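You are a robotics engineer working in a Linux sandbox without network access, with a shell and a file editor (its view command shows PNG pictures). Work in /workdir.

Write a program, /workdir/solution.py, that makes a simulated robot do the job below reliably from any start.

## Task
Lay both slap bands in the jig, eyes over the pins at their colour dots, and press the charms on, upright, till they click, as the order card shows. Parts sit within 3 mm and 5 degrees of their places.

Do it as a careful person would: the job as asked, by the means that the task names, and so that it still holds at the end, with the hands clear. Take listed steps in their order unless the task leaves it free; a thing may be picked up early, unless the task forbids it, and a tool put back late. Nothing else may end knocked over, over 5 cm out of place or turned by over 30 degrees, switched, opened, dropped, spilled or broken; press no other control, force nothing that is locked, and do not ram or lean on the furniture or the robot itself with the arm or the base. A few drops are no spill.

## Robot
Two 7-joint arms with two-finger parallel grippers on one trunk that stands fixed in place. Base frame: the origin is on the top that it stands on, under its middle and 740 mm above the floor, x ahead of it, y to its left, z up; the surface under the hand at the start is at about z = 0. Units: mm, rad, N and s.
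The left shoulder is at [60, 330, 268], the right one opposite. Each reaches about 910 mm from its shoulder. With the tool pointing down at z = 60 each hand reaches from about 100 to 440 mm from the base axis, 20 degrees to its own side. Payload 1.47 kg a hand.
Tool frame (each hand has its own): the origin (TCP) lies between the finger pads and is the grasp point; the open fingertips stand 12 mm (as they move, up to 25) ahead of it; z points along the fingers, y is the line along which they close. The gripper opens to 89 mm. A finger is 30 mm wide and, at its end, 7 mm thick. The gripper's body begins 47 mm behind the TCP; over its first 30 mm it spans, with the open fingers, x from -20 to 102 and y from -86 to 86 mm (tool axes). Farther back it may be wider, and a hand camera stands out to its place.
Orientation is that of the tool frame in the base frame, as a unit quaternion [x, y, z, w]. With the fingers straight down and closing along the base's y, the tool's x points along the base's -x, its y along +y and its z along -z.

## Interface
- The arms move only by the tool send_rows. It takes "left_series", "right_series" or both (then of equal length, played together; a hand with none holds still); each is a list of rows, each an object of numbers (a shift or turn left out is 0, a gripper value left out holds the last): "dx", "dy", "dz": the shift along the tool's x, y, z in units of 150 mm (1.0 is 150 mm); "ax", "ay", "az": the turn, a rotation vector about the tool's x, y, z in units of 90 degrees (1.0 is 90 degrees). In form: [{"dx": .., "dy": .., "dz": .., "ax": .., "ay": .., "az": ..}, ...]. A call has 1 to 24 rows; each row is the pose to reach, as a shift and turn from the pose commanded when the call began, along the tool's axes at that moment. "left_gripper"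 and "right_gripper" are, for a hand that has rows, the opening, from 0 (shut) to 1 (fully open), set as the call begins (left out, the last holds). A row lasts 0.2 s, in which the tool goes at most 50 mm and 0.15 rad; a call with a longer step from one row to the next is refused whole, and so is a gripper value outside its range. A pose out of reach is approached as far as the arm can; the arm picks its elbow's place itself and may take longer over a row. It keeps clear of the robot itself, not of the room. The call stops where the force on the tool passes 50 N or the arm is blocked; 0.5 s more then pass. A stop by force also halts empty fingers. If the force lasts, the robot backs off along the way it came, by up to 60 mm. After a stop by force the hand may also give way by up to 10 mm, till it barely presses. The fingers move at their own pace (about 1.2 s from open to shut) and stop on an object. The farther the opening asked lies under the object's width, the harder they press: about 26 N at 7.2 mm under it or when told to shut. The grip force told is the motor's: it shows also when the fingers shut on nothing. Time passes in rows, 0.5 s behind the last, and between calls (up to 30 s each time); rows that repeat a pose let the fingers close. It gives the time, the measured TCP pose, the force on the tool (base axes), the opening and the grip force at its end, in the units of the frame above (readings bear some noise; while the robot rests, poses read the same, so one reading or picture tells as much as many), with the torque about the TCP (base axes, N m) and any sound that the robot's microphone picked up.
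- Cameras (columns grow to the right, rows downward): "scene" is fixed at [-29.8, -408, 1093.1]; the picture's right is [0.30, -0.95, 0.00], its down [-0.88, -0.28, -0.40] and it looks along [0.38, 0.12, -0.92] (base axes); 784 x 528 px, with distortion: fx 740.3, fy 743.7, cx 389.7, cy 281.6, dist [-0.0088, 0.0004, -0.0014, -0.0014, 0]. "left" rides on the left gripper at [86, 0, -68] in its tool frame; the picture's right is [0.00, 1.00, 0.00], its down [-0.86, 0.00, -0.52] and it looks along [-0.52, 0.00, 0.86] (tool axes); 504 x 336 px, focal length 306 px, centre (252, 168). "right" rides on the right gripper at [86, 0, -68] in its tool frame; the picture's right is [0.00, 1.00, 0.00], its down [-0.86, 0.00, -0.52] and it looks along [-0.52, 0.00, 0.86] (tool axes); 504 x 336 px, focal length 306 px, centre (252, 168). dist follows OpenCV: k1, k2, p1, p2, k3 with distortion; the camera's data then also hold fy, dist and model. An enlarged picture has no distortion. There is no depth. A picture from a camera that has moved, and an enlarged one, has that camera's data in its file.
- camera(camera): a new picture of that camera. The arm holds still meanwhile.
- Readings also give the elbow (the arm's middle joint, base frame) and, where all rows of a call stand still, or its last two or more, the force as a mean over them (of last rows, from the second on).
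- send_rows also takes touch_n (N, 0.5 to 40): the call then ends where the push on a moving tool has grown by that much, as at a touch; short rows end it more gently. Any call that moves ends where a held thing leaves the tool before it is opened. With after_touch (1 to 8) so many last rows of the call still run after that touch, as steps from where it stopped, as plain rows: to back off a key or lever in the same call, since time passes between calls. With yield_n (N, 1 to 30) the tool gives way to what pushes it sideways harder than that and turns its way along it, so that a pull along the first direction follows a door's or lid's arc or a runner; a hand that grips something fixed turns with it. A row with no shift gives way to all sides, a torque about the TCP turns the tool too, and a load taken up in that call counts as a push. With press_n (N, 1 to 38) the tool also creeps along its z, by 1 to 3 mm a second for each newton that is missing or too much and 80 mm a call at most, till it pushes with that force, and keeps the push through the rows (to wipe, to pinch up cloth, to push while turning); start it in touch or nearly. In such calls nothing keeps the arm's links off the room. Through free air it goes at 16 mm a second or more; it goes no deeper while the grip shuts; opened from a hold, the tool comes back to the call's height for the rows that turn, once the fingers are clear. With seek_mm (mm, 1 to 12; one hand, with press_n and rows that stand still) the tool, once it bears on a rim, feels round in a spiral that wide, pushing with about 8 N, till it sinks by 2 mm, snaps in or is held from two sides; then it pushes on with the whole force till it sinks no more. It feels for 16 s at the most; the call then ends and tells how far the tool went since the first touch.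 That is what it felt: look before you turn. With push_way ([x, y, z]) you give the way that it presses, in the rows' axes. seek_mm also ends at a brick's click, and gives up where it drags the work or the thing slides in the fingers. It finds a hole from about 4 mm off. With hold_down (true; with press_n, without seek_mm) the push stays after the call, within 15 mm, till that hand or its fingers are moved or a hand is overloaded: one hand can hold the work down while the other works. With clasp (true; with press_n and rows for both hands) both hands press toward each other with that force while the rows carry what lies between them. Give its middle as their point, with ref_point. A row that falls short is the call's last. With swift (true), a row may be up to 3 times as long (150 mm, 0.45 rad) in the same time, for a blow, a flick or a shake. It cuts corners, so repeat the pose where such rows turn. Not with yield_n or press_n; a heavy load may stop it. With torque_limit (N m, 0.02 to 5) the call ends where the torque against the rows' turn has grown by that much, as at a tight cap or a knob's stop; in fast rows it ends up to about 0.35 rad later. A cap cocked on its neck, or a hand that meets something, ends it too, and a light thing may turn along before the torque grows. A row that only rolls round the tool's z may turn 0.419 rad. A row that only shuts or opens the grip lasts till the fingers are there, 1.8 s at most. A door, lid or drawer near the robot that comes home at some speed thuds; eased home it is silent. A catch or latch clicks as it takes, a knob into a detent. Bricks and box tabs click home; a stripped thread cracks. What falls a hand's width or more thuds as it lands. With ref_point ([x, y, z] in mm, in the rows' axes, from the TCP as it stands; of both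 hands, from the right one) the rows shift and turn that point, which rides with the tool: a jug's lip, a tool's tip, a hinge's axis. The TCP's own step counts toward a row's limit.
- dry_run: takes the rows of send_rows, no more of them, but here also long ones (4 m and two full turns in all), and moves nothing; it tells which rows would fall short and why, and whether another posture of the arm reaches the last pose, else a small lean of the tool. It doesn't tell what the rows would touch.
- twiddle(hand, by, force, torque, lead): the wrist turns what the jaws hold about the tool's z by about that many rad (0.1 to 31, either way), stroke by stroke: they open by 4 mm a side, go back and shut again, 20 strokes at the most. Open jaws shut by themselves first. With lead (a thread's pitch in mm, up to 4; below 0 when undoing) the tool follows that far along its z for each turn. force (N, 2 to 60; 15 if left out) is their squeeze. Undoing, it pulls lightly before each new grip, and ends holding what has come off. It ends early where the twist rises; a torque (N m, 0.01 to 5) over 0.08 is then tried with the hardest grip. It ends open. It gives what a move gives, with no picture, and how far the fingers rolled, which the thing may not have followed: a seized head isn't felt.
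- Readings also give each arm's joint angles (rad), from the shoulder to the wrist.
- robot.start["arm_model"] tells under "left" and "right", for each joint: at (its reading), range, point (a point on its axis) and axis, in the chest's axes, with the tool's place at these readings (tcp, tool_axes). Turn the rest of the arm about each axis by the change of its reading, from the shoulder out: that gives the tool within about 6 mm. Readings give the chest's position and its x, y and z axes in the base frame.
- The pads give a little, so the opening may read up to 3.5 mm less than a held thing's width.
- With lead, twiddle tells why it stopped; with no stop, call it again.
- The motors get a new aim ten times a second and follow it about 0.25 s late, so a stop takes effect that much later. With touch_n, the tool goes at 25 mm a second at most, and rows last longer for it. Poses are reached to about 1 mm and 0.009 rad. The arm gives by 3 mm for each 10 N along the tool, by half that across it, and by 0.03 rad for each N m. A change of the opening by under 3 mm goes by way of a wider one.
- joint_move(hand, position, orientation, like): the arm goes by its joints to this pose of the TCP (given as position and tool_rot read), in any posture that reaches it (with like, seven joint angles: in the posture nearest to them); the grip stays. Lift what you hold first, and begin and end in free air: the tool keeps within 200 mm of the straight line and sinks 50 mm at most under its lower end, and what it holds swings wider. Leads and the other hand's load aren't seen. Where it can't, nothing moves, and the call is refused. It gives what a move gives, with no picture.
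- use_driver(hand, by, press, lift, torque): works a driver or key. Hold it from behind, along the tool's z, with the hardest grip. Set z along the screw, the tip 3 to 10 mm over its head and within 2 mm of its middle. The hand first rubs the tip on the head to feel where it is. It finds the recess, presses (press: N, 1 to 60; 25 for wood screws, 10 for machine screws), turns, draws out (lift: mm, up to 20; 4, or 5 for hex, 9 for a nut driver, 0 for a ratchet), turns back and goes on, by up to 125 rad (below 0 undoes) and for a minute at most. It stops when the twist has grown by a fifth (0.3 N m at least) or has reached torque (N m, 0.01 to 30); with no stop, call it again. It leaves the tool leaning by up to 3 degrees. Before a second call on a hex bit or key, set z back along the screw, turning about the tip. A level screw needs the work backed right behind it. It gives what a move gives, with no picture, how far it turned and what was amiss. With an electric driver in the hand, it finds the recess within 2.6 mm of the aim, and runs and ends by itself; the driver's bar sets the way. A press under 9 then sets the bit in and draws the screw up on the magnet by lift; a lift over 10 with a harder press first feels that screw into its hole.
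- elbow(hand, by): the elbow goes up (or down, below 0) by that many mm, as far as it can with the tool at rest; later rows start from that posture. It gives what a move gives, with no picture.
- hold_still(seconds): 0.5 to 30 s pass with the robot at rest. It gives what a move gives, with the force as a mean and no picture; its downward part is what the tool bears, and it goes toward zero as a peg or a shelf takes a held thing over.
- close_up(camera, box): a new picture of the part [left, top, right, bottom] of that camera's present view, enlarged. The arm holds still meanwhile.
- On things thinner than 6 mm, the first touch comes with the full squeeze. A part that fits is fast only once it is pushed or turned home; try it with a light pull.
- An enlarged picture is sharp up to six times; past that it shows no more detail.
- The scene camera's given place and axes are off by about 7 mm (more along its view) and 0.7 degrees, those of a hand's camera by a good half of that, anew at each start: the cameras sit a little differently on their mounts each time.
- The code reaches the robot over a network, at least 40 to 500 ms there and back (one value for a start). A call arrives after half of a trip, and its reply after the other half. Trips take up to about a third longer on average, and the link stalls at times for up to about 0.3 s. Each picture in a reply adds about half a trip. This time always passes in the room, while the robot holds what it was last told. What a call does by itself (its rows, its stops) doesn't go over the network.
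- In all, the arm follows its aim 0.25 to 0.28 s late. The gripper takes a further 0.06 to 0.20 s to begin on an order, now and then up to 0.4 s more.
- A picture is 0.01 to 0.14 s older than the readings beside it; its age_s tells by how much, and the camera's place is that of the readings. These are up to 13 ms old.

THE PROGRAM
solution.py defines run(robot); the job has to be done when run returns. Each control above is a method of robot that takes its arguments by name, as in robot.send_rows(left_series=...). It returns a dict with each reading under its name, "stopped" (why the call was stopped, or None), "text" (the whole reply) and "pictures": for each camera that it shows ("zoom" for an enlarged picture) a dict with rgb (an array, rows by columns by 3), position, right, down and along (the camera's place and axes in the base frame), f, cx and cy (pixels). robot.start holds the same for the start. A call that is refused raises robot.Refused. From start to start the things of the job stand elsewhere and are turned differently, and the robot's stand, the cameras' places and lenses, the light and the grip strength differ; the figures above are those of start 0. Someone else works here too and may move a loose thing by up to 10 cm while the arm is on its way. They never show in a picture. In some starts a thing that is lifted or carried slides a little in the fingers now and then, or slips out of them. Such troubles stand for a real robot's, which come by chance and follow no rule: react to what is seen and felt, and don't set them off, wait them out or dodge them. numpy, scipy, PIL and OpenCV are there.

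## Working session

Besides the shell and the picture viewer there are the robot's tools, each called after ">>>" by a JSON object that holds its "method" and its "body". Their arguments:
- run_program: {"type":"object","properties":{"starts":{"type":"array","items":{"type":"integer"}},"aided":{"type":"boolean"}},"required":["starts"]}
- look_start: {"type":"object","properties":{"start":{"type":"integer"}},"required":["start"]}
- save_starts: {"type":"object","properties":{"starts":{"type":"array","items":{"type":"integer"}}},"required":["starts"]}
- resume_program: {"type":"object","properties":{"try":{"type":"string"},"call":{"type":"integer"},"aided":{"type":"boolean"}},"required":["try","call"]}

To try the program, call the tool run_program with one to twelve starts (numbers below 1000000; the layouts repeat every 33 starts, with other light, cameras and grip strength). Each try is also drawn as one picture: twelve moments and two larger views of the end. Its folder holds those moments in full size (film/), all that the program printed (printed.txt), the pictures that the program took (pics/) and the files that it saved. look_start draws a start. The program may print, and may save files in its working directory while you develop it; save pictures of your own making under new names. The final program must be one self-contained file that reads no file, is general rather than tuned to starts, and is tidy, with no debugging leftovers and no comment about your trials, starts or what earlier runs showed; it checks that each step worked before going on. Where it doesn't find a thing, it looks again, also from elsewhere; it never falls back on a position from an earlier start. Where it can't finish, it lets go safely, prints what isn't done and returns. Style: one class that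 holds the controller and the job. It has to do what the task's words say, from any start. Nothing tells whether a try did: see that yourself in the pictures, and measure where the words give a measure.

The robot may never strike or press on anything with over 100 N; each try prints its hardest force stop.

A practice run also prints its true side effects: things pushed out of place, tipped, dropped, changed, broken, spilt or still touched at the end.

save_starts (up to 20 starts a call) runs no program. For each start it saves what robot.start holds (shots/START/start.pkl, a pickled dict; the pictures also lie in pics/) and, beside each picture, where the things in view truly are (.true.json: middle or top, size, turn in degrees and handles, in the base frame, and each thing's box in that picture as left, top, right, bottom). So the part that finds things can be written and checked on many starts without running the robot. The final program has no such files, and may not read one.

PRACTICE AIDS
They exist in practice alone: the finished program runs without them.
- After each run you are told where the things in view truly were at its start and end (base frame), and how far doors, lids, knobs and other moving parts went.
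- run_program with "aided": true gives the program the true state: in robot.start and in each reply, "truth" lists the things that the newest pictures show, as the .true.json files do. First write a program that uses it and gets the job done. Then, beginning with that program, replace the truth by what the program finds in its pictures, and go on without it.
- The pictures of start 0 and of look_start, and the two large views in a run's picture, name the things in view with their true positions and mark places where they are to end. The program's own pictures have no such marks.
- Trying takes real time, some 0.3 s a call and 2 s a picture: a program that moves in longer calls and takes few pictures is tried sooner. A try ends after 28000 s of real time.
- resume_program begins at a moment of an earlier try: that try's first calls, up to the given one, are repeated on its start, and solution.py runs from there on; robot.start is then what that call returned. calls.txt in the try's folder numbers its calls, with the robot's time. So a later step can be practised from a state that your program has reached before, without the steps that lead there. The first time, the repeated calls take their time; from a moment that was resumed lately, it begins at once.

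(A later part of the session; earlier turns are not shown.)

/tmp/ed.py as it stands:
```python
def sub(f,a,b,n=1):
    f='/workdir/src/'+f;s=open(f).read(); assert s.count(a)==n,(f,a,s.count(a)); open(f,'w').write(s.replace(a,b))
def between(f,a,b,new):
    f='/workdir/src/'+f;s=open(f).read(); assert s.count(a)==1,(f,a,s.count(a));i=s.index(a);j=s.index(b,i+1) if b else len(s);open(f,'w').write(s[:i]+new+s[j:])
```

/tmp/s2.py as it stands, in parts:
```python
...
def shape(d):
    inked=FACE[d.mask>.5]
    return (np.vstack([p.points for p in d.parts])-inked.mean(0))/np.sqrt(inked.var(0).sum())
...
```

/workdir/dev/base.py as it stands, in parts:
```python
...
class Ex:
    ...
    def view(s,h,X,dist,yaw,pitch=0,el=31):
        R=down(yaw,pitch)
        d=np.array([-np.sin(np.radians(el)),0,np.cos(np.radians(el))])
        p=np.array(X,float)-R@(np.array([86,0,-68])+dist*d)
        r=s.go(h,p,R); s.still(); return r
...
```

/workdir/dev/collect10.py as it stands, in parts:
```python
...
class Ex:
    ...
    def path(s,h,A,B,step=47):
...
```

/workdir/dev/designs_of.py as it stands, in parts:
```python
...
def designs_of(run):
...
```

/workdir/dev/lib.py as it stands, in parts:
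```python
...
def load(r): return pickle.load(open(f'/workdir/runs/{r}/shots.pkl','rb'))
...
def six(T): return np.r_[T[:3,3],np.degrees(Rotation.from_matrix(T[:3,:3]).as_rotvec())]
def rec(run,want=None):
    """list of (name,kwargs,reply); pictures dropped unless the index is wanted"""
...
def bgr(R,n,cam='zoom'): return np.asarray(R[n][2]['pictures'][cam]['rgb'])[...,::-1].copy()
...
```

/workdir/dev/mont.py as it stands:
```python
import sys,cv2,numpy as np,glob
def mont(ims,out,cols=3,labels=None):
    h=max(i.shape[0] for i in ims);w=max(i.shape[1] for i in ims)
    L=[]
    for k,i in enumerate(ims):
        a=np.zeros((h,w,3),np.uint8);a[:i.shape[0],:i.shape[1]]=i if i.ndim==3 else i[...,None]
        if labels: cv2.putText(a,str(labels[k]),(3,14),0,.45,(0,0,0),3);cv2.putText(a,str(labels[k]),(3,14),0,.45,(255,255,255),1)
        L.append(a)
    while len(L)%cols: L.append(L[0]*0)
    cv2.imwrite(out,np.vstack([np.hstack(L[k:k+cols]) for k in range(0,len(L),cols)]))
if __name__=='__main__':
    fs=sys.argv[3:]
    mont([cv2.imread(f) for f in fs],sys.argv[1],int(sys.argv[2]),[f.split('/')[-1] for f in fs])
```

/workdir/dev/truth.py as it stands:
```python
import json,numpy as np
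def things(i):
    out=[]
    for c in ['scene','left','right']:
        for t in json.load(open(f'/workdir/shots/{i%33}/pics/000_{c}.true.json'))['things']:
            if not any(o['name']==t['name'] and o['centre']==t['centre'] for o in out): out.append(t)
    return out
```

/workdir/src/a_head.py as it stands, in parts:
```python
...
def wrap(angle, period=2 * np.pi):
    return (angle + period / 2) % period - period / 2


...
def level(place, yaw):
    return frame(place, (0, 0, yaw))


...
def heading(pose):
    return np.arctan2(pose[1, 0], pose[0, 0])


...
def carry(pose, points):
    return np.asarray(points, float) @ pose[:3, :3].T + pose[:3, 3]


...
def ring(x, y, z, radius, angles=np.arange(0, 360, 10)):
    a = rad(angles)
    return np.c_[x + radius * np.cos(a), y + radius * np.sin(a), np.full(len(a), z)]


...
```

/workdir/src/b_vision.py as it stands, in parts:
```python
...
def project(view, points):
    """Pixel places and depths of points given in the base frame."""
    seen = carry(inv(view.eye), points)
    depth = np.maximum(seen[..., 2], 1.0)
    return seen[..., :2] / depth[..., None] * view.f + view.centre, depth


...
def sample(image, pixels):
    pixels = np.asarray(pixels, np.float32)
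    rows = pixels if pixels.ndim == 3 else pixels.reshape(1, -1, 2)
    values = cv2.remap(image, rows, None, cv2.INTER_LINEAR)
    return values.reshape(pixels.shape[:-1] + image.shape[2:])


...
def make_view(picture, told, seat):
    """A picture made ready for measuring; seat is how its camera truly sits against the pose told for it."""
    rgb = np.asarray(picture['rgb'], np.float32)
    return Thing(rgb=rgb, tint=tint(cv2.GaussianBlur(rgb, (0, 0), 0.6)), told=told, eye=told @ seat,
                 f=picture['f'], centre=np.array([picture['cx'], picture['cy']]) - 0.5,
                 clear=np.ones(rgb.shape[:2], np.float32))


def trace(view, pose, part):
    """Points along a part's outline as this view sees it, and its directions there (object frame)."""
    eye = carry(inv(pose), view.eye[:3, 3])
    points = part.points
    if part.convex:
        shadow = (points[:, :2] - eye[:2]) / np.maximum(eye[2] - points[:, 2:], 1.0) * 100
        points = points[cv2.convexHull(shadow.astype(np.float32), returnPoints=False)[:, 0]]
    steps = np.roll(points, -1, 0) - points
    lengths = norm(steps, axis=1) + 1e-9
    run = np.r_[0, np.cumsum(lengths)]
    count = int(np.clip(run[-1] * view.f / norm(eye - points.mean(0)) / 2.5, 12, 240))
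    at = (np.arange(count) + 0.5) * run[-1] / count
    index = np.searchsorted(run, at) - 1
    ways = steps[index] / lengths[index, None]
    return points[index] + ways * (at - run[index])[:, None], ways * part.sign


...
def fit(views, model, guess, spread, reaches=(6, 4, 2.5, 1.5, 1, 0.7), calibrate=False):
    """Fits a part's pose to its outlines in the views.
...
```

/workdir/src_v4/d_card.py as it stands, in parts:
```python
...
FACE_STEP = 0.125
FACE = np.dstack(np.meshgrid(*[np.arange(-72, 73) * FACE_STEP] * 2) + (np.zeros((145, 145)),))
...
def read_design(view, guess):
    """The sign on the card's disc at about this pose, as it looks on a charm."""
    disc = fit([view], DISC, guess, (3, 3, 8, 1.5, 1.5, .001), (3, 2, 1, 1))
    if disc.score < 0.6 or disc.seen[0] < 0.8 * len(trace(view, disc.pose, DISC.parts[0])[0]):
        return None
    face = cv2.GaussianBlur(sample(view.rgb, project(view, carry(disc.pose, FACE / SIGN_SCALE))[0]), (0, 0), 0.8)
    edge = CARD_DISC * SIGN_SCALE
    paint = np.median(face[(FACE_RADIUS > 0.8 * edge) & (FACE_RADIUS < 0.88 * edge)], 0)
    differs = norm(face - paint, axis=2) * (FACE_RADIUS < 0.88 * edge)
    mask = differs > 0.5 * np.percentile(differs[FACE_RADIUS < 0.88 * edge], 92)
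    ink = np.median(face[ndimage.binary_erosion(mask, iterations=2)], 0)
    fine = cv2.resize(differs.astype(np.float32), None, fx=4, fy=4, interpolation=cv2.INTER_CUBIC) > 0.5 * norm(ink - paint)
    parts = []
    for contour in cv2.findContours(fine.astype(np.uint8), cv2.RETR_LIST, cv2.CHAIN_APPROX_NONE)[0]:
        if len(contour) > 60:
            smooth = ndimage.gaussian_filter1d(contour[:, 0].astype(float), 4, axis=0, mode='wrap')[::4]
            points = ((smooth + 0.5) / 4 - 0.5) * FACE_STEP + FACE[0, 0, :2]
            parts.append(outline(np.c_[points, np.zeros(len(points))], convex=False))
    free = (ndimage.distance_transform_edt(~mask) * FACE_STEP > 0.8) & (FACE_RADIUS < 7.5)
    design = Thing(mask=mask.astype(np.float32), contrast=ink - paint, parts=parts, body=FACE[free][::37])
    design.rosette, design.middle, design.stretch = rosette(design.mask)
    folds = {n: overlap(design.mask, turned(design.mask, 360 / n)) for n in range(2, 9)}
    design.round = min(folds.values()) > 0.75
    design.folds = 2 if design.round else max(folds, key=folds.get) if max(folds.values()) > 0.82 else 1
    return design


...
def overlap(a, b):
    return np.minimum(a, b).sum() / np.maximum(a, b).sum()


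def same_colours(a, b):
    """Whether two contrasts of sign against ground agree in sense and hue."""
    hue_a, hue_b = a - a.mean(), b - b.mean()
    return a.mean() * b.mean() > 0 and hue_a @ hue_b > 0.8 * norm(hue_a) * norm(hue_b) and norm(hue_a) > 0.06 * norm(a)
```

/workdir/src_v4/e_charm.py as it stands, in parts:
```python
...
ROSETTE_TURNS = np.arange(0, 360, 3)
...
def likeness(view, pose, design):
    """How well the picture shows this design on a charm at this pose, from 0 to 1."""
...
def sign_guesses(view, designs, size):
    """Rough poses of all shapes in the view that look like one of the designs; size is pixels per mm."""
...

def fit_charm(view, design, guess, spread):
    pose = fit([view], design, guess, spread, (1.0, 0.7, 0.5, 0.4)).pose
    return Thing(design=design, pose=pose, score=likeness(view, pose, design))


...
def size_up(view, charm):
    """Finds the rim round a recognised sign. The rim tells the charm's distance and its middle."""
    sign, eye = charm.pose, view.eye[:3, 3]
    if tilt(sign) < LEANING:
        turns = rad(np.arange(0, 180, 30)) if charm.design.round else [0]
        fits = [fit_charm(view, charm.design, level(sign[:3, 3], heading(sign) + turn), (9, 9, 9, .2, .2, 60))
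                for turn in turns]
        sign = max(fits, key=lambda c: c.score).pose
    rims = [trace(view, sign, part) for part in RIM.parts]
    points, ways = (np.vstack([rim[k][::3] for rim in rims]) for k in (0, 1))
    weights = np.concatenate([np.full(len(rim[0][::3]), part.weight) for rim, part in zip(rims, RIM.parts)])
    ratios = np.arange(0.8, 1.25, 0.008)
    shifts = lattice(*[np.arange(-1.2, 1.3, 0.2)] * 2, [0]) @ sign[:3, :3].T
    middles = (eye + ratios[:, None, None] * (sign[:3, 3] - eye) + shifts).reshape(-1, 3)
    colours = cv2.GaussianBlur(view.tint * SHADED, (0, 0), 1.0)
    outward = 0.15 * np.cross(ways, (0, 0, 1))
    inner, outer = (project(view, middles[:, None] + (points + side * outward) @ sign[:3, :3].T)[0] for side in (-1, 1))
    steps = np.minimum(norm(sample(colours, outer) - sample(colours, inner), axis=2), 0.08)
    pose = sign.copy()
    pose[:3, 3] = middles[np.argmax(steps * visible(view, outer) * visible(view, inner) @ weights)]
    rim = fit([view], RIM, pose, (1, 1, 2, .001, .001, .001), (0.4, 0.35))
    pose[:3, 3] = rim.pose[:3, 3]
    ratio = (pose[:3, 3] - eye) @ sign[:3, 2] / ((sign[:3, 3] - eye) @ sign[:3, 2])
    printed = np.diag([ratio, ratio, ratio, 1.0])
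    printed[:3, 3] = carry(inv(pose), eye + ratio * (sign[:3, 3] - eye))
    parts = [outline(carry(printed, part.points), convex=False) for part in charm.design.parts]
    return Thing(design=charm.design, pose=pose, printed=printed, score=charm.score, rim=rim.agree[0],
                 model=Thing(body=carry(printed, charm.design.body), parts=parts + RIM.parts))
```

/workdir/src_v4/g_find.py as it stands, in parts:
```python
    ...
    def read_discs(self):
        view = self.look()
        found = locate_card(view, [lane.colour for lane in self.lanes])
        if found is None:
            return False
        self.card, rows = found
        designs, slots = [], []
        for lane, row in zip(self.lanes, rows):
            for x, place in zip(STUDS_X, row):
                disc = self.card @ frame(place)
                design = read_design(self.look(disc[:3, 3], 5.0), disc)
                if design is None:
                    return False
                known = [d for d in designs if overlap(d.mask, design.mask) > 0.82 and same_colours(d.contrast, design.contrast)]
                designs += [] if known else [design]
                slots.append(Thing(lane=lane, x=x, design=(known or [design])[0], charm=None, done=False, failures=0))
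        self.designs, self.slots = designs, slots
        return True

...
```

View /workdir/v/a.png

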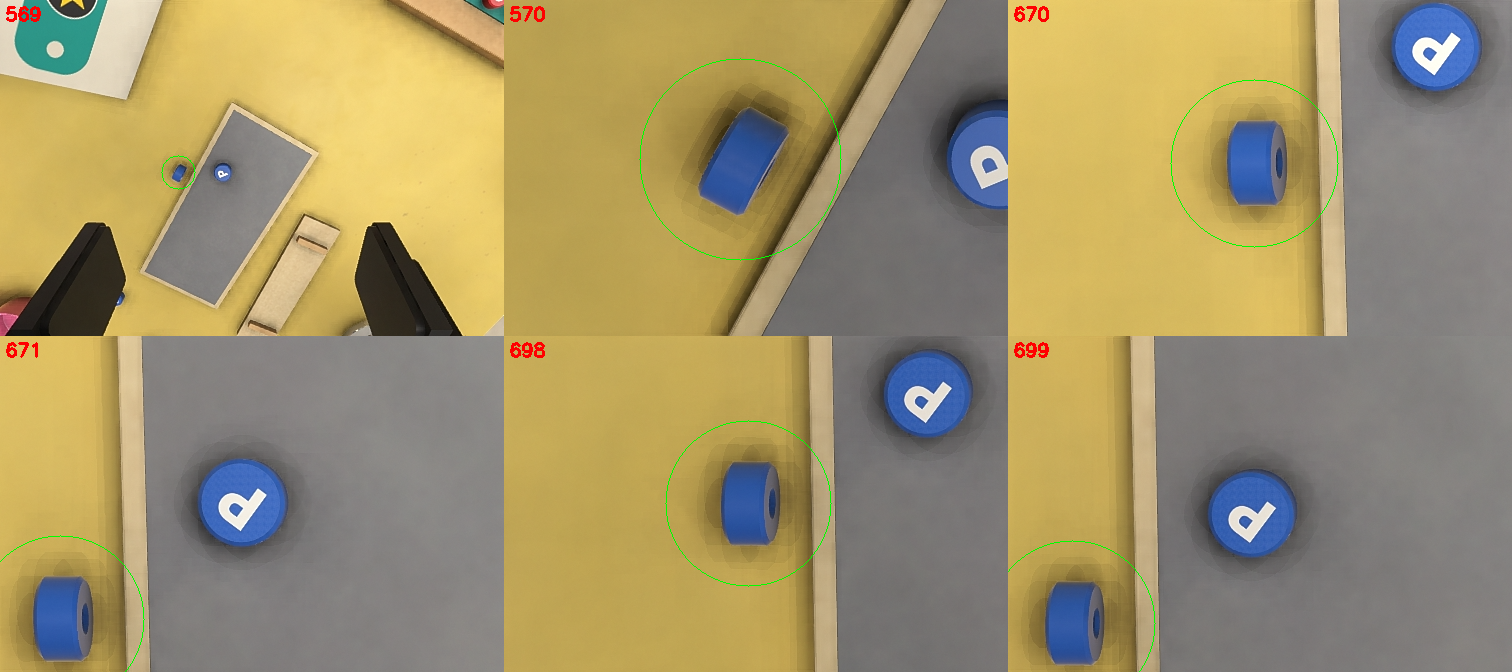

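```bash
cd /workdir; cat > /tmp/e2.py <<'E'
exec(open('/tmp/ed.py').read())
between('d_card.py',"    folds = {n: overlap","def same_colours",'''    inked = FACE[mask]
    design.shape = (np.vstack([part.points for part in parts]) - inked.mean(0)) / np.sqrt(inked.var(0).sum())
    folds = [n for n in range(1, 9) if mismatch(design, design, 2 * np.pi / n) < 0.1]
    design.round = len(folds) == 8
    design.folds = 2 if design.round else max(folds)
    return design


def mismatch(a, b, turn=0.0):
    """About the widest gap between the outlines of two designs, as a share of their size."""
    gaps = norm(a.shape[:, None] - carry(level((0, 0, 0), turn), b.shape), axis=2)
    return max(np.percentile(gaps.min(axis), 97) for axis in (0, 1))


''')
sub('g_find.py',"overlap(d.mask, design.mask) > 0.82","mismatch(d, design) < 0.15")
sub('b_vision.py','''    eye = carry(inv(pose), view.eye[:3, 3])
    points = part.points
    if part.convex:
        shadow = (points[:, :2] - eye[:2]) / np.maximum(eye[2] - points[:, 2:], 1.0) * 100
''','''    points, rays = part.points, carry(pose, part.points) - view.eye[:3, 3]
    if part.convex:
        shadow = rays[:, :2] / np.maximum(-rays[:, 2:], 1.0) * 100
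''')
sub('b_vision.py',"norm(eye - points.mean(0))","norm(rays.mean(0))")
sub('e_charm.py','''def fit_charm(view, design, guess, spread):
    pose = fit([view], design, guess, spread, (1.0, 0.7, 0.5, 0.4)).pose
''','''def upright(view, pose, design):
    """The turn that a fitted pose still lacks. A round sign shows its top only by being slightly oval."""
    if not design.round:
        return np.eye(4)
    polar = np.arange(0.5, 7.0, 0.05)[:, None, None] * ring(0, 0, 0, 1, ROSETTE_TURNS)
    seen = sample(view.rgb, project(view, carry(pose, polar))[0]) @ design.contrast
    low, high = np.percentile(seen, (20, 85), axis=0)
    printed = sample(design.mask, (polar - FACE[0, 0])[..., :2] / FACE_STEP)
    seen, printed = (np.fft.fft(image)[:, 2] for image in ((seen - low) / (high - low + 1e-6), printed))
    return level((0, 0, 0), -np.angle(seen @ printed.real) / 2)


def fit_charm(view, design, guess, spread):
    pose = fit([view], design, guess, spread, (1.0, 0.7, 0.5, 0.4)).pose
''')
sub('e_charm.py','''        turns = rad(np.arange(0, 180, 30)) if charm.design.round else [0]
        fits = [fit_charm(view, charm.design, level(sign[:3, 3], heading(sign) + turn), (9, 9, 9, .2, .2, 60))
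                for turn in turns]
        sign = max(fits, key=lambda c: c.score).pose
''','''        sign = fit_charm(view, charm.design, level(sign[:3, 3], heading(sign)), (9, 9, 9, .2, .2, 60)).pose
    sign = sign @ upright(view, sign, charm.design)
''')
E
python3 /tmp/e2.py; cat > /tmp/o3.py <<'E'
exec(open('/workdir/dev/lib.py').read())
exec(open('/workdir/dev/designs_of.py').read().split('\n',1)[1])
D={}
for s in [42,47,52,67,33,46,54,41]:
    D[s]=designs_of(f'017_start{s}')[0];print(s,[d.folds for d in D[s]],[i for i,d in enumerate(D[s]) if d.round])
pickle.dump(D,open('/tmp/designs17.pkl','wb'))
O=pickle.load(open('/tmp/os.pkl','rb'))
rows=[]
for o in O:
    des=D.get(o['s'],D[42])[12]
    v=make_view(o['pic'],o['seat']);r=[]
    for t in (0,40,90):
        P=fit_charm(v,des,o['P']@level((0,0,0),rad(t)),(9,9,9,.2,.2,60)).pose
        c=size_up(v,Thing(design=des,pose=P,score=1))
        r.append(np.degrees(wrap(heading(c.pose)-rad(o['yaw']),np.pi)))
    rows.append(r+['measure' in o['who']])
rows=np.array(rows,float);print(rows[rows[:,-1]==1].T)
for k in(0,1): print(np.sqrt((rows[rows[:,-1]==k,:-1]**2).mean(0)))
E
python3 /tmp/o3.py
```

```text
42 [1, 1, 1, 1, 1, 2, 1, 5, 1, 1, 1, 1, 2, 5] [12]
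47 [1, 1, 1, 1, 1, 2, 1, 5, 1, 1, 1, 1, 2, 5] [12]
52 [1, 1, 1, 1, 1, 2, 1, 5, 1, 1, 1, 1, 2, 5] [12]
67 [1, 1, 1, 1, 1, 2, 1, 5, 1, 1, 1, 1, 2, 5] [12]
33 [1, 1, 1, 1, 1, 2, 1, 5, 1, 1, 1, 1, 2, 5] [12]
46 [1, 1, 1, 1, 1, 2, 1, 5, 1, 1, 1, 1, 2, 5] [12]
54 [1, 1, 1, 1, 1, 2, 1, 5, 1, 1, 1, 1, 2, 5] [12]
41 [1, 1, 1, 1, 1, 2, 1, 5, 1, 1, 1, 1, 2, 5] [12]
[[-3.06 -2.46 -3.36 -0.58 -1.49 -3.61 -2.33 -2.13 -3.89 -1.3  -1.23 -1.72 -2.24 -0.37]
 [-2.76 -2.3  -3.3  -0.59 -1.39 -3.51 -2.16 -2.14 -4.02 -1.16 -1.28 -1.69 -2.21 -0.31]
 [ 2.13  1.94  3.13  0.35  2.81 -1.04  1.58  3.83  0.58  2.9   0.58 -0.05  1.06  0.02]
 [ 1.    1.    1.    1.    1.    1.    1.    1.    1.    1.    1.    1.    1.    1.  ]]
[16.64 15.81 14.71]
[2.37 2.31 1.97]
```

```bash
cd /workdir; cat > /tmp/e3.py <<'E'
exec(open('/tmp/ed.py').read())
sub('e_charm.py','''    seen, printed = (np.fft.fft(image)[:, 2] for image in ((seen - low) / (high - low + 1e-6), printed))
    return level((0, 0, 0), -np.angle(seen @ printed.real) / 2)
''','''    seen, printed = (np.fft.fft(ink.sum(0))[2] for ink in (np.clip((seen - low) / (high - low + 1e-6), 0, 1), printed))
    return level((0, 0, 0), -np.angle(seen * printed.real) / 2)
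''')
E
python3 /tmp/e3.py; sed -i '2,6d' /tmp/o3.py; sed -i "1a D=pickle.load(open('/tmp/designs17.pkl','rb'))" /tmp/o3.py; python3 /tmp/o3.py
```

```text
[[  0.9    0.26  -3.93   2.94 -10.54  -2.82  -0.87   2.5   -5.64   5.22  -1.18   0.12   0.99   0.34]
 [  1.2    0.34  -4.03   2.97 -10.54  -2.84  -0.79   2.43  -5.63   5.23  -1.13   0.13   0.98   0.32]
 [  0.19   0.53  -3.43   2.9  -11.85  -2.68  -0.68   2.44  -5.41   5.14  -1.62  -0.22   0.5    0.12]
 [  1.     1.     1.     1.     1.     1.     1.     1.     1.     1.     1.     1.     1.     1.  ]]
[21.89 21.29 20.7 ]
[3.9  3.91 4.08]
```

```bash
cd /workdir; cat > /tmp/o4.py <<'E'
exec(open('/workdir/dev/lib.py').read())
D=pickle.load(open('/tmp/designs17.pkl','rb'))
O=[o for o in pickle.load(open('/tmp/os.pkl','rb')) if 'measure' in o['who']]
def var(view,pose,design,mode):
    radii=np.arange(1.5,6.2,0.05)
    polar = radii[:, None, None] * ring(0, 0, 0, 1, ROSETTE_TURNS)
    seen = sample(view.rgb, project(view, carry(pose, polar))[0]) @ design.contrast
    printed = sample(design.mask, (polar - FACE[0, 0])[..., :2] / FACE_STEP)
    pr=ndimage.gaussian_filter1d(printed.mean(1),6)
    ink,ground_=pr>0.99,pr<0.01
    if mode==0: x=(seen-seen[ground_].mean(0))/(seen[ink].mean(0)-seen[ground_].mean(0));z=np.fft.fft(x.sum(0))[2]
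    if mode==1: z=np.fft.fft(seen.sum(0))[2]
    if mode==2:
        m=radii<radii[ink].mean();x=(seen-seen[ground_&m].mean(0))/(seen[ink].mean(0)-seen[ground_&m].mean(0));z=np.fft.fft(x[m].sum(0))[2]
    if mode==3:
        m=radii<radii[ink].mean();z=np.fft.fft(seen[m].sum(0))[2]
    if mode==4:
        m=radii<radii[ink].mean();z=0
        for k in (m,~m):
            x=(seen-seen[ground_&k].mean(0))/(seen[ink].mean(0)-seen[ground_&k].mean(0));z=z+np.fft.fft(x[k].sum(0))[2]/radii[k].mean()
    return -np.angle(z*np.fft.fft(printed.sum(0))[2].real)/2
rows=[]
for o in O:
    des=D.get(o['s'],D[42])[12]
    v=make_view(o['pic'],o['seat'])
    P=fit_charm(v,des,o['P'],(9,9,9,.2,.2,60)).pose
    rows.append([np.degrees(wrap(heading(P)+var(v,P,des,m)-rad(o['yaw']),np.pi)) for m in range(5)])
rows=np.array(rows);print(rows.T,np.sqrt((rows**2).mean(0)))
E
python3 /tmp/o4.py
```

```text
[[  1.68   0.02  -0.26  -1.33   0.78  -2.16   0.44   1.89   0.41   1.02   1.05   0.61   0.46   0.65]
 [ -4.46   1.73  -0.84   4.68  10.    -3.16   3.96 -10.8    6.42  -0.68   2.04   1.77   2.39  -3.56]
 [ -0.04   0.84   0.58   1.01   1.39  -0.99  -0.42   0.96  -0.87  -0.27   0.13  -0.61  -0.72   0.7 ]
 [ -0.96   1.6   -0.2    1.48   5.4   -1.86   1.62  -2.92   1.72  -0.64   1.33  -0.05  -0.3   -1.86]
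 [  0.35   0.43   0.44  -0.1    0.75  -1.59  -0.11   1.49   0.09   0.44   0.48   0.09  -0.05   0.67]] [1.1  5.04 0.77 2.04 0.69]
```

```bash
cd /workdir; cat > /tmp/e3.py <<'E'
exec(open('/tmp/ed.py').read())
between('e_charm.py','def upright(','def fit_charm(','''def upright(view, pose, design):
    """The turn that a fitted pose still lacks. A ring shows its top only in that its hole is slightly oval."""
    if not design.round:
        return np.eye(4)
    hole = min(norm(part.points, axis=1).mean() for part in design.parts)
    polar = (hole + np.linspace(-1.1, 1.1, 45))[:, None, None] * ring(0, 0, 0, 1, ROSETTE_TURNS)
    seen = sample(view.rgb, project(view, carry(pose, polar))[0]) @ design.contrast
    paint, ink = seen[:7].mean(0), seen[-7:].mean(0)
    printed = sample(design.mask, (polar - FACE[0, 0])[..., :2] / FACE_STEP)
    seen, printed = (np.fft.fft(image.sum(0))[2] for image in ((seen - paint) / np.maximum(ink - paint, 1), printed))
    return level((0, 0, 0), -np.angle(seen * printed.real) / 2)


''')
E
python3 /tmp/e3.py;  python3 /tmp/o3.py
cat > /tmp/l1.py <<'E'
exec(open('/workdir/dev/lib.py').read())
D=pickle.load(open('/tmp/designs17.pkl','rb'))
R=rec('017_start33',{823,856});seat=pickle.load(open('runs/017_start33/seat.pkl','rb'))
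des=[D[33][i] for i in (0,1,2,5,7,8,9,11,12)]
for n in (823,856):
    v=make_view(R[n][2]['pictures']['zoom'],seat['left'])
    _,dist=project(v,np.array([288,-32,15.]))
    for d,g in sign_guesses(v,des,v.f/dist):
        c=fit_charm(v,d,g,(30,30,30,15,15,15))
        print(n,[x is d for x in des].index(True),six(g),round(likeness(v,g,d),2),six(c.pose),round(c.score,2))
E
python3 /tmp/l1.py; cat runs/01[67]*/log.txt | grep -E "^   charm " | awk '{print $5,$7,$8,$9,$10}' | tr -d 'tsrimk' | python3 -c "
import sys,numpy as np
np.set_printoptions(precision=3,suppress=True,linewidth=150)
A=np.array([[float(x) for x in l.split()] for l in sys.stdin]);print(len(A));print(np.percentile(A,[0,1,5,50,95,99,100],axis=0))
print(A[(A[:,2]<.93)|(A[:,3]<.7)|(A[:,4]>1.09)|(A[:,4]<.95)|(A[:,0]<0)|(A[:,0]>45)])"
```

```text
[[ 0.04  0.76  0.47  0.86  1.58 -0.93 -0.34  1.11 -1.11 -0.5   0.24 -0.74 -0.66  0.37]
 [ 0.04  0.78  0.43  0.85  1.56 -0.94 -0.37  1.13 -1.11 -0.53  0.26 -0.7  -0.62  0.37]
 [ 0.15  0.18 -0.79  0.13  1.61 -1.51 -0.14 -0.02 -1.51 -1.37 -0.51 -1.33 -1.33 -0.2 ]
 [ 1.    1.    1.    1.    1.    1.    1.    1.    1.    1.    1.    1.    1.    1.  ]]
[15.84 16.14 13.16]
[0.8  0.79 0.99]
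823 4 [293.33 -33.32  26.94   5.9  -37.19 -16.47] 0.96 [298.89 -33.17  37.67   3.53 -39.25 -15.97] 0.8
823 4 [ 294.17  -33.35   28.52   52.34   -8.34 -153.  ] 0.96 [ 300.34  -33.2    40.44   53.72  -12.4  -151.83] 0.77
823 0 [284.53 -56.91  59.57 -10.58 -18.2  -26.95] 0.0 [281.61 -58.31  54.68 -12.74 -28.16 -30.13] 0.0
823 0 [277.2   -5.28  50.52   2.25   2.78  97.88] 0.0 [273.53  -3.57  46.41  19.27  -9.74 113.23] 0.0
823 0 [277.32  -5.33  50.44  76.05  33.24  81.42] 0.0 [273.33  -3.51  46.11  70.63  21.97 106.4 ] 0.0
823 0 [277.53 -58.78  49.67   3.64  -0.37  83.06] 0.0 [273.84 -60.45  45.48   8.93  15.4   61.29] 0.0
823 0 [250.12 -38.32 -62.46 -14.18 -39.98  25.91] 0.0 [249.18 -38.22 -65.17 -24.58 -18.48  38.03] 0.0
823 0 [ 276.22   -4.48   50.16   24.17   25.   -149.94] 0.0 [ 278.26   -4.67   53.01   28.13   29.45 -150.24] 0.0
823 0 [331.03 -60.66  66.34  42.42 -64.62 109.33] 0.0 [330.48 -60.76  62.26  44.54 -77.68  99.02] 0.0
823 0 [325.69 -64.92  49.72  46.03 -62.06 103.32] 0.0 [325.19 -64.97  45.84  47.81 -74.09  94.73] 0.0
823 2 [317.86 -33.21  50.85  40.24 -42.65 -81.77] 0.59 [326.74 -33.01  71.69  45.39 -41.47 -82.97] 0.57
823 0 [262.18 -28.61 -59.42  58.48  12.58 150.43] 0.0 [271.26 -28.19 -39.16  53.45   9.43 141.93] 0.0
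823 0 [262.13 -28.62 -59.39  10.99  -2.87 158.75] 0.0 [271.45 -28.09 -38.51  13.1    4.   150.45] 0.0
823 0 [ 220.24  -98.25  -22.87    0.43   63.39 -156.18] 0.0 [ 220.24  -98.25  -22.87    0.43   63.39 -156.18] 0.0
823 5 [287.35 -29.85  -4.9   20.82 -69.25 156.82] 0.0 [299.31 -30.98  21.02  21.51 -72.79 162.72] 0.0
823 5 [ 287.37  -29.72   -4.91  -46.58  -63.23 -147.75] 0.0 [ 287.09  -29.84   -6.3   -47.11  -64.16 -142.45] 0.0
823 5 [333.8  -58.42  75.68  36.47  57.29 -95.18] 0.0 [336.93 -56.45  84.43  31.14  55.36 -95.11] 0.0
823 6 [282.31 -29.98 -15.98 -56.28  30.   -72.79] 0.0 [282.64 -30.26 -15.57 -56.3   30.14 -70.04] 0.0
823 6 [282.22 -30.05 -15.93  20.98  10.14 -89.13] 0.0 [282.64 -30.62 -15.4   21.8   10.14 -87.33] 0.0
823 6 [334.89 -57.61  78.99  39.67  53.74 -89.34] 0.0 [340.15 -53.43  91.44  47.48  64.64 -93.19] 0.0
823 2 [249.13 -85.74  14.75  32.14 -52.14 121.18] 0.0 [246.01 -85.92  17.17  32.22 -52.25 121.23] 0.0
823 0 [226.79 -33.52 -97.87 -31.3  -23.37  92.36] 0.0 [ 219.17  -33.63 -112.53  -20.28   -4.42   93.76] 0.0
823 6 [269.5  -33.77 -17.28  32.93 -37.15 -81.19] 0.65 [288.34 -33.49  18.48  29.59 -37.1  -78.88] 0.72
856 4 [ 284.    -33.43    9.59   52.33   -7.56 -153.47] 0.97 [ 298.    -33.4    35.77   52.01   -8.64 -153.74] 0.86
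856 4 [289.08 -33.48  19.09  30.47 -28.98 -86.  ] 0.98 [298.78 -33.4   37.22  29.58 -29.45 -86.22] 0.85
856 0 [324.42 -66.7   43.35  43.39 -63.49 103.73] 0.0 [324.33 -66.87  38.73  47.95 -75.05  95.2 ] 0.0
856 0 [233.82 -37.98 -93.44 -14.   -38.8   25.71] 0.0 [ 226.25  -38.41 -108.73  -24.46  -38.46   31.74] 0.0
856 0 [287.33 -57.48  62.59  -9.95 -19.08 -26.94] 0.0 [281.89 -59.66  54.38 -12.59 -28.44 -30.08] 0.0
856 0 [276.6   -6.17  49.03   1.55   2.7   97.86] 0.0 [273.58  -4.66  45.87  19.67   0.62 114.83] 0.0
856 0 [278.51 -59.94  50.34   3.41  -0.56  82.98] 0.0 [273.63 -61.97  44.58   5.37  18.39  61.68] 0.0
856 0 [ 276.64   -5.64   49.88   23.97   24.71 -150.  ] 0.0 [ 278.29   -5.68   52.31   26.97   29.56 -150.95] 0.0
856 0 [ 163.52 -125.51  -95.13   31.98   41.11  -51.86] 0.0 [ 163.52 -125.51  -95.13   31.98   41.11  -51.86] 0.0
856 0 [334.38 -58.82  74.59  43.62 -63.88 105.87] 0.0 [335.75 -57.02  78.05  44.84 -77.8   99.05] 0.0
856 0 [ 201.38 -108.68  -47.56   33.72   40.12  -52.06] 0.0 [ 201.38 -108.68  -47.56   33.72   40.12  -52.06] 0.0
856 2 [318.41 -33.44  51.95  41.12 -41.16 -82.41] 0.58 [323.32 -33.53  63.24  42.08 -43.09 -82.16] 0.58
856 0 [265.63 -28.46 -51.13  59.77  15.17 146.91] 0.0 [273.05 -28.6  -34.88  54.4   11.77 138.57] 0.0
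856 0 [265.57 -28.47 -51.09   9.15  -4.32 155.43] 0.0 [273.52 -28.63 -33.69  11.46   3.89 145.96] 0.0
856 2 [322.17 -33.42  60.64  43.3  -39.97 -84.93] 0.58 [327.34 -33.42  72.66  44.64 -42.7  -82.34] 0.56
856 5 [283.93 -29.39 -12.21  32.75  60.8   85.98] 0.0 [283.99 -30.11 -12.29  32.57  60.14  83.78] 0.0
856 5 [283.84 -29.45 -12.16   8.24 -22.59  85.4 ] 0.0 [283.84 -30.3  -12.4    7.59 -21.27  83.23] 0.0
856 5 [343.84 -51.92 101.6   16.85 -88.42 137.44] 0.0 [ 347.46  -48.64  111.3    13.87 -103.23  132.18] 0.0
856 6 [337.83 -56.24  85.72  41.3   53.43 -89.29] 0.0 [339.4  -54.64  87.51  54.03  66.14 -84.15] 0.0
856 6 [287.09 -30.11  -5.38 -58.94  32.69 -68.55] 0.0 [293.77 -30.78  10.31 -59.77  22.25 -72.8 ] 0.0
856 6 [286.99 -30.18  -5.33  25.14   8.49 -86.53] 0.0 [293.71 -31.01  10.37  20.91  13.89 -90.84] 0.0
761
[[-73.2     0.      0.856   0.09    0.8  ]
 [-27.94    0.      0.904   0.292   0.925]
 [  7.1     0.      0.952   0.79    0.969]
 [ 17.      0.      0.984   0.98    1.027]
 [ 35.3    26.7     0.995   1.      1.145]
 [ 43.76   47.4     0.996   1.      1.198]
 [ 74.2    65.4     0.998   1.      1.249]]
[[ -8.3     0.      0.978   0.72    1.031]
 [ 15.7     0.      0.971   0.87    1.098]
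 [ 14.4     0.      0.973   0.87    1.097]
 [ 14.3     0.      0.974   0.94    1.097]
 [ 15.5     0.      0.972   0.88    1.097]
 [ 16.3     0.      0.938   0.91    1.137]
 [ 30.7     0.      0.952   0.98    1.128]
 [ 23.6    20.2     0.857   0.99    0.943]
 [ 31.7     0.      0.954   0.99    1.123]
 [-11.     17.9     0.972   0.75    1.085]
 [ 17.2     0.      0.952   0.89    1.105]
 [ 16.1     0.      0.965   0.89    1.095]
 [  8.5     0.      0.956   0.95    1.111]
 [ 17.4     0.      0.949   0.96    1.114]
 [ 17.1     0.      0.938   0.96    1.153]
 [ 29.4    11.3     0.995   0.85    0.935]
 [-45.6     0.      0.994   0.8     1.157]
 [-48.7    26.      0.972   0.78    1.174]
 [ 14.3    13.5     0.872   1.      0.912]
 [ 16.1     0.      0.96    0.93    1.155]
 [ 39.4     0.      0.99    1.      0.946]
 [  8.5     0.      0.979   0.87    1.107]
 [  8.7     0.      0.98    0.84    1.108]
 [ 66.2     0.      0.99    0.39    0.896]
 [ 15.7     0.      0.955   0.89    1.105]
 [ 15.3     0.      0.956   0.92    1.105]
 [ 16.      0.      0.959   0.89    1.097]
 [-16.3     0.      0.985   0.68    1.047]
 [ 15.7     0.      0.947   0.94    1.148]
 [ 16.      0.      0.952   0.9     1.124]
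 [ 16.      0.      0.953   0.95    1.125]
 [ 27.6    51.3     0.907   0.58    0.83 ]
 [ -7.4     0.      0.981   0.67    1.087]
 [  7.9    37.      0.972   0.96    1.103]
 [  7.4    36.9     0.948   0.94    1.127]
 [ -6.4     0.      0.979   0.68    1.038]
 [  8.2    37.6     0.917   0.9     1.16 ]
 [ -0.1     0.      0.977   0.94    1.016]
 [ 11.2    47.8     0.903   0.97    0.933]
 [  9.5    36.9     0.932   0.93    1.151]
 [  9.4    37.8     0.932   0.93    1.161]
 [ 13.8    37.8     0.856   0.99    1.175]
 [ 10.2     0.      0.954   0.92    1.133]
 [ 16.7     0.      0.953   0.92    1.148]
 [ 29.      0.      0.975   1.      1.097]
 [ 74.2    63.3     0.894   0.55    1.016]
 [ 30.1     0.      0.973   1.      1.096]
 [ 30.      0.      0.97    0.95    1.097]
 [ 31.7     0.      0.961   0.97    1.121]
 [ 29.7     0.      0.968   1.      1.113]
 [  9.8    43.2     0.975   0.98    1.096]
 [ 13.7     0.      0.97    0.91    1.129]
 [ 16.4     0.      0.955   0.93    1.154]
 [ 11.     43.5     0.904   0.91    1.168]
 [  9.4     0.      0.966   0.94    1.123]
 [-37.6    65.2     0.917   0.63    1.249]
 [ 56.7    30.8     0.972   0.09    1.   ]
 [ 15.1     0.      0.977   0.86    1.105]
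 [ 15.2     0.      0.98    0.86    1.097]
 [ 16.2     0.      0.96    0.87    1.167]
 [  7.5     0.      0.973   0.94    1.145]
 [  7.7     0.      0.922   0.93    1.208]
 [  9.2     0.      0.968   0.96    1.123]
 [  6.7     0.      0.928   0.93    1.209]
 [  9.2     0.      0.969   0.96    1.123]
 [  6.4     0.      0.926   0.92    1.209]
 [  7.7     0.      0.963   0.94    1.138]
 [  7.1     0.      0.914   0.89    1.211]
 [  8.      0.      0.967   0.95    1.13 ]
 [  6.9     0.      0.928   0.93    1.202]
 [  8.      0.      0.963   0.94    1.138]
 [ 16.4     0.      0.981   1.      1.099]
 [  9.9     0.      0.961   0.96    1.13 ]
 [ -2.9     0.      0.987   0.78    1.023]
 [ -0.1     0.      0.988   0.87    1.014]
 [ 12.7     0.      0.965   0.88    1.161]
 [ 17.8    33.9     0.983   0.31    1.016]
 [ 15.5     0.      0.973   0.82    1.102]
 [ 15.1     0.      0.974   0.86    1.107]
 [ 15.7     0.      0.974   0.83    1.104]
 [ 15.      0.      0.958   0.9     1.15 ]
 [ 29.8    16.7     0.991   0.24    0.906]
 [-34.3    27.6     0.994   0.26    1.169]
 [ 33.8    21.1     0.991   0.26    0.872]
 [ 18.6    33.5     0.993   0.23    1.   ]
 [ 33.2    23.1     0.992   0.28    0.882]
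 [ 16.2     0.      0.976   0.67    1.145]
 [ 13.9     0.      0.986   0.87    1.113]
 [ 15.8     0.      0.974   0.91    1.127]
 [  8.8     0.      0.985   0.9     1.099]
 [-37.1     0.      0.974   0.93    1.143]
 [-39.3     0.      0.972   0.86    1.184]
 [-12.6    22.9     0.981   1.      1.055]
 [-73.2    38.1     0.938   0.61    1.243]
 [ 16.1     0.      0.944   0.89    1.185]
 [ 16.9     0.      0.954   0.9     1.163]
 [ 29.8     0.      0.963   0.95    1.169]
 [ 31.3     0.      0.976   0.92    1.106]
 [ 32.5     0.      0.976   0.94    1.098]
 [ 31.2     0.      0.956   0.97    1.17 ]
 [ 32.5     0.      0.974   0.94    1.106]
 [ 31.9     0.      0.974   0.96    1.106]
 [ 30.6     0.      0.975   0.96    1.098]
 [ 31.7     0.      0.961   0.95    1.146]
 [-23.7    31.2     0.936   0.98    1.175]
 [ 46.4    34.8     0.993   0.3     0.96 ]
 [-71.8    65.4     0.918   0.97    1.247]
 [ -2.9     0.      0.978   0.8     1.079]
 [ 16.6     0.      0.946   0.92    1.178]
 [ 16.8     0.      0.955   0.93    1.15 ]
 [ 30.8     0.      0.952   0.99    1.161]
 [ 46.4     0.      0.986   1.      0.995]
 [ 10.4     0.      0.988   0.68    1.039]
 [ 30.8     0.      0.952   0.97    1.169]
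 [ 30.      0.      0.951   0.96    1.169]
 [ 29.5     0.      0.973   0.94    1.105]
 [ 47.5    25.      0.987   0.23    0.992]
 [ 30.2     0.      0.972   0.95    1.113]
 [ 30.8     0.      0.969   0.92    1.121]
 [ 32.      0.      0.973   0.99    1.098]
 [ 24.7     0.      0.981   0.99    1.098]
 [ 30.8     0.      0.977   0.93    1.098]
 [ 29.5    41.3     0.873   0.13    0.986]
 [ -5.6     0.      0.955   0.77    1.016]
 [ 16.3     0.      0.953   0.92    1.1  ]
 [ 16.      0.      0.947   0.9     1.195]
 [ 29.3     0.      0.962   0.95    1.11 ]
 [ 30.      0.      0.975   0.95    1.146]
 [ 55.1    41.7     0.916   0.32    0.808]
 [ 30.      0.      0.981   0.91    1.129]
 [ 56.6    38.7     0.914   0.37    0.8  ]
 [ 15.8    13.1     0.904   0.91    0.936]
 [ 10.4    14.5     0.98    0.98    0.937]
 [-21.     31.3     0.902   0.58    0.935]]
```

```bash
cd /workdir; for n in 676 794 813; do sed -n "$((n-9)),${n}p" runs/017_start46/log.txt | cut -c1-150; echo; done; sed -n 290,302p runs/017_start67/log.txt | cut -c1-150; sed -n 132,140p runs/017_start46/log.txt | cut -c1-220;  python3 -c "
import sys;sys.path.insert(0,'dev')
from truth import things
for s in (46,67): print([(t['name'],t['centre'],t['yaw'],t['tilt']) for t in things(s) if t.get('tilt')])"
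```

```text
   plan_charm d4 left p0 cost0.0 slot7 347.0 546.8 34.9 y49.84 t0.0 > 370.7 299.6 51.4 y-6.78 t0.0 cpu0.1
#590 t779.3 hover/travel L8 [347.1, 547.7, 100.7] F[-0.1, -0.7, 0.2] w32.1 {'gripper': 0.36} 
#591 pic bring_charm/measure_charm left [170, 110, 338, 222]
   charm 4 348.2 546.5 15.7 y157.67 t0.0 s0.974 rim0.83 k1.104 [0.06 0.  ]
   plan_charm d4 left p0 cost0.0 slot7 348.7 547.1 35.4 y49.67 t0.0 > 370.7 299.6 51.4 y-6.78 t0.0 cpu0.1
#592 t781.7 bring_charm/take L3 [349.2, 547.7, 49.4] F[0.4, 0.1, 0.7] w32.1 {'gripper': 0.36} 
#593 t783.5 bring_charm/take L6 [348.3, 546.6, 35.3] F[-0.1, -0.1, -0.2] w32.1 {'touch_n': 5.0} 
#594 t784.7 take/grip L1 [348.4, 546.5, 35.3] F[0.9, 0.3, -0.5] w12.0 {'gripper': 0.13} 
#595 t785.9 take/grip L1 [348.4, 546.5, 35.3] F[-0.3, -0.4, 0.3] w31.9 {'gripper': 0.36} 
Setback: the thing is not in the fingers

   plan_charm d0 left p0 cost0.0 RELAY 410.6 -199.3 37.0 y-26.18 t0.0 > 220.0 -94.0 33.1 y-69.33 t0.0 cpu0.2
#683 t893.4 hover/travel L11 [410.2, -200.0, 99.2] F[-0.4, -0.1, -0.5] w31.8 {'gripper': 0.36} 
#684 pic bring_charm/measure_charm left [168, 115, 336, 227]
   charm 0 416.6 -203.1 29.8 y48.11 t16.7 s0.991 rim0.24 k0.906 [-0.12 -1.09]
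   plan_charm d0 left p0 cost0.0 RELAY 415.2 -203.0 48.4 y-4.38 t0.0 > 220.0 -94.0 31.0 y-69.33 t0.0 cpu0.2
#685 t896.0 bring_charm/take L4 [415.9, -201.5, 62.2] F[0.2, -0.1, 0.0] w31.8 {'gripper': 0.36} 
#686 t897.8 bring_charm/take L6 [416.8, -202.6, 49.1] F[0.1, -0.7, -0.1] w31.8 {'touch_n': 5.0} 
#687 t899.0 take/grip L1 [416.7, -202.5, 48.9] F[-0.3, -0.1, 0.1] w12.0 {'gripper': 0.13} 
#688 t900.2 take/grip L1 [416.7, -202.5, 48.9] F[-0.8, -0.3, 0.1] w32.0 {'gripper': 0.36} 
Setback: the thing is not in the fingers

   plan_charm d0 left p0 cost0.0 RELAY 408.4 -200.5 33.9 y-54.15 t0.0 > 220.0 -94.0 37.3 y-69.33 t0.0 cpu0.2
#699 t908.4 hover/travel L10 [407.9, -201.2, 100.7] F[0.0, -0.5, 0.7] w31.4 {'gripper': 0.36} 
#700 pic bring_charm/measure_charm left [168, 107, 336, 219]
   charm 0 413.9 -209.1 33.8 y34.77 t21.1 s0.991 rim0.26 k0.872 [ 0.94 -0.87]
   plan_charm d0 left p0 cost0.0 RELAY 413.9 -207.3 52.5 y-80.39 t0.0 > 220.0 -94.0 31.6 y-69.33 t0.0 cpu0.2
#701 t911.0 bring_charm/take L5 [412.9, -207.2, 67.3] F[-0.1, 0.0, 0.0] w31.4 {'gripper': 0.36} 
#702 t912.8 bring_charm/take L6 [414.0, -207.0, 52.3] F[0.3, 0.8, -0.4] w31.4 {'touch_n': 5.0} 
#703 t914.0 take/grip L1 [414.1, -207.0, 52.2] F[-0.4, -0.6, -0.4] w11.6 {'gripper': 0.13} 
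#704 t915.2 take/grip L1 [414.1, -207.0, 52.2] F[0.1, 0.1, 0.0] w31.4 {'gripper': 0.36} 
Setback: the thing is not in the fingers

#258 pic bring_charm/measure_charm right [163, 91, 331, 203]
   charm 0 408.3 -405.7 17.5 y-74.44 t0.0 s0.987 rim1.00 k1.016 [0.04 0.04]
   plan_charm d0 right p1 cost2.4 slot6 406.4 -399.9 35.4 y105.56 t0.0 > 196.9 -177.9 51.4 y6.63 t0.0 cpu0.0
#260 t340.1 travel/take_posture R6 [295.6, -497.9, 221.4] F[0.4, 0.7, -0.2] w31.9  
#261 t345.1 JOINT hover/travel/take_posture right like[-0.0, -0.3, -0.5, 2.4, 3.0, -0.9, 1.3] got[0.2, -0.1, -0.7, 2.2, 3.1, -1.1, 1.2] 
#263 t347.6 hover/travel R6 [406.5, -400.6, 100.0] F[0.0, -0.7, -0.3] w31.9 {'gripper': 0.36} 
#264 pic bring_charm/measure_charm right [165, 109, 333, 221]
   charm 0 407.7 -404.7 17.7 y-74.44 t0.0 s0.995 rim0.93 k1.009 [-0.11 -0.01]
   plan_charm d0 right p1 cost2.4 slot6 406.2 -399.3 35.4 y105.56 t0.0 > 196.9 -177.9 51.4 y6.63 t0.0 cpu0.1
#265 t350.5 bring_charm/take R3 [406.7, -399.0, 49.6] F[0.4, -0.7, 0.7] w31.9 {'gripper': 0.36} 
#266 t352.4 bring_charm/take R6 [406.8, -399.8, 40.4] F[0.2, -0.9, 0.0] w31.9 {'touch_n': 5.0} ["stopped in row 5 (right hand): the force on the tool 
Setback: the fingers came down on something
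#267 t353.7 recover/rise R3 [406.0, -399.6, 100.2] F[-0.2, 0.3, -0.1] w31.9  
#131 dry travel/reachable ["right hand would fall short: row 16 (row 16: the arm would meet the robot's body; short by 21.0 mm and 0.0 rad; no clear posture reaches the last pose from here; it does with the tool turned b
#132 dry travel/reachable ["right hand would fall short: row 16 (row 16: the arm would meet the robot's body; short by 21.0 mm and 0.0 rad; no clear posture reaches the last pose from here; it does with the tool turned b
#134 t187.8 travel/take_posture R8 [296.8, -493.6, 220.2] F[-0.7, 0.1, -0.2] w89.0  
#135 t188.6 JOINT hover/travel/take_posture right like[-0.6, -0.3, -0.0, 2.4, 0.0, 0.9, -0.4] got[-0.6, -0.6, -0.0, 2.6, -0.0, 1.2, -0.4] 
#136 dry travel/reachable ["right hand would fall short: row 19 (row 19: the arm would meet the robot's body; short by 15.0 mm and 0.0 rad; no clear posture reaches the last pose from here; it does with the tool turned b
#137 dry travel/reachable ["right hand would fall short: row 21 (row 21: the arm would meet the robot's body; short by 15.0 mm and 0.0 rad; no clear posture reaches the last pose from here; it does with the tool turned b
#138 dry travel/reachable ["right hand would fall short: row 13 (row 13: the arm would meet the robot's body; short by 15.0 mm and 0.0 rad; no clear posture reaches the last pose from here; it does with the tool turned b
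Setback: no way to the next pose
#140 t194.0 find_band/look_down_on R20 [229.1, -93.7, 238.6] F[-0.4, -0.3, 0.3] w89.0 {'gripper': 1.0} 
[('heart charm', [406.0, -197.0, 10.0], 48.0, 43), ('letter a charm', [282.0, -104.0, 10.0], 131.0, 39), ('letter b charm', [296.0, -204.0, 10.0], -87.0, 45)]
[]
```

```bash
cd /workdir; cat > /tmp/v1.py <<'E'
exec(open('/workdir/dev/lib.py').read())
ims=[]
for run,ns in (('017_start46',[591,684,700,598]),('017_start67',[258,264])):
    R=rec(run,set(ns))
    ims+=[bgr(R,n) if R[n][0]=='close_up' else ims[-1]*0 for n in ns]
cv2.imwrite('v/a.png',np.vstack([np.hstack(ims[0::2]),np.hstack(ims[1::2])]))
E
python3 /tmp/v1.py; sed -n 677,692p runs/017_start46/log.txt | cut -c1-130; python3 -c "
import sys;sys.path.insert(0,'dev')
from truth import things
print([(t['name'],t['centre']) for t in things(46) if 'star' in t['name']])"
```

```text
#596 t787.1 recover/rise L3 [348.4, 546.6, 99.8] F[0.2, -0.7, 0.0] w31.9  
#598 t788.8 search/look_down_on L5 [341.0, 534.0, 257.3] F[0.9, 0.0, 1.1] w88.5 {'gripper': 1.0} 
#599 pic search/look_down_on left [0, 0, 504, 336]
#600 pic search/scan left [250, 141, 337, 199]
#601 pic search/scan left [166, 41, 261, 104]
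   charm 4 342.6 620.3 15.6 y31.09 t0.0 s0.980 rim0.90 k1.083 [0.03 0.  ]
   plan_charm d6 left p0 cost0.0 slot9 443.7 509.0 28.5 y-20.96 t0.0 > 315.1 306.2 51.4 y-6.78 t0.0 cpu0.0
#603 t793.6 hover/travel L13 [444.6, 508.2, 100.0] F[-0.5, 0.8, -0.5] w32.2 {'gripper': 0.36} 
#604 pic bring_charm/measure_charm left [169, 105, 337, 217]
   charm 6 444.5 508.2 9.1 y158.31 t0.0 s0.985 rim0.89 k1.049 [0.15 0.01]
   plan_charm d6 left p0 cost0.0 slot9 445.0 508.0 28.4 y-21.69 t0.0 > 315.1 306.2 51.4 y-6.78 t0.0 cpu0.1
#605 t795.9 bring_charm/take L3 [445.6, 508.1, 43.2] F[0.1, -0.2, -0.1] w32.2 {'gripper': 0.36} 
#606 t797.7 bring_charm/take L6 [445.4, 510.0, 27.0] F[-0.5, 1.0, -0.1] w32.2 {'touch_n': 5.0} 
#607 t798.7 bring_charm/take L2 [445.5, 508.5, 28.9] F[0.6, -0.6, -0.1] w32.2 {'touch_n': 5.0} 
#608 t800.8 take/grip L1 [445.5, 508.5, 28.8] F[0.0, 0.1, 0.2] w20.1 {'gripper': 0.13} 
#610 t803.5 seat_charm/travel L10 [314.9, 304.5, 100.5] F[-0.2, 0.2, 0.4] w20.1  
[('star charm', [349.0, 546.0, 12.0])]Traceback (most recent call last):
  File "/tmp/v1.py", line 5, in <module>
    ims+=[bgr(R,n) if R[n][0]=='close_up' else ims[-1]*0 for n in ns]
                                               ~~~^^^^
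IndexError: list index out of range
```

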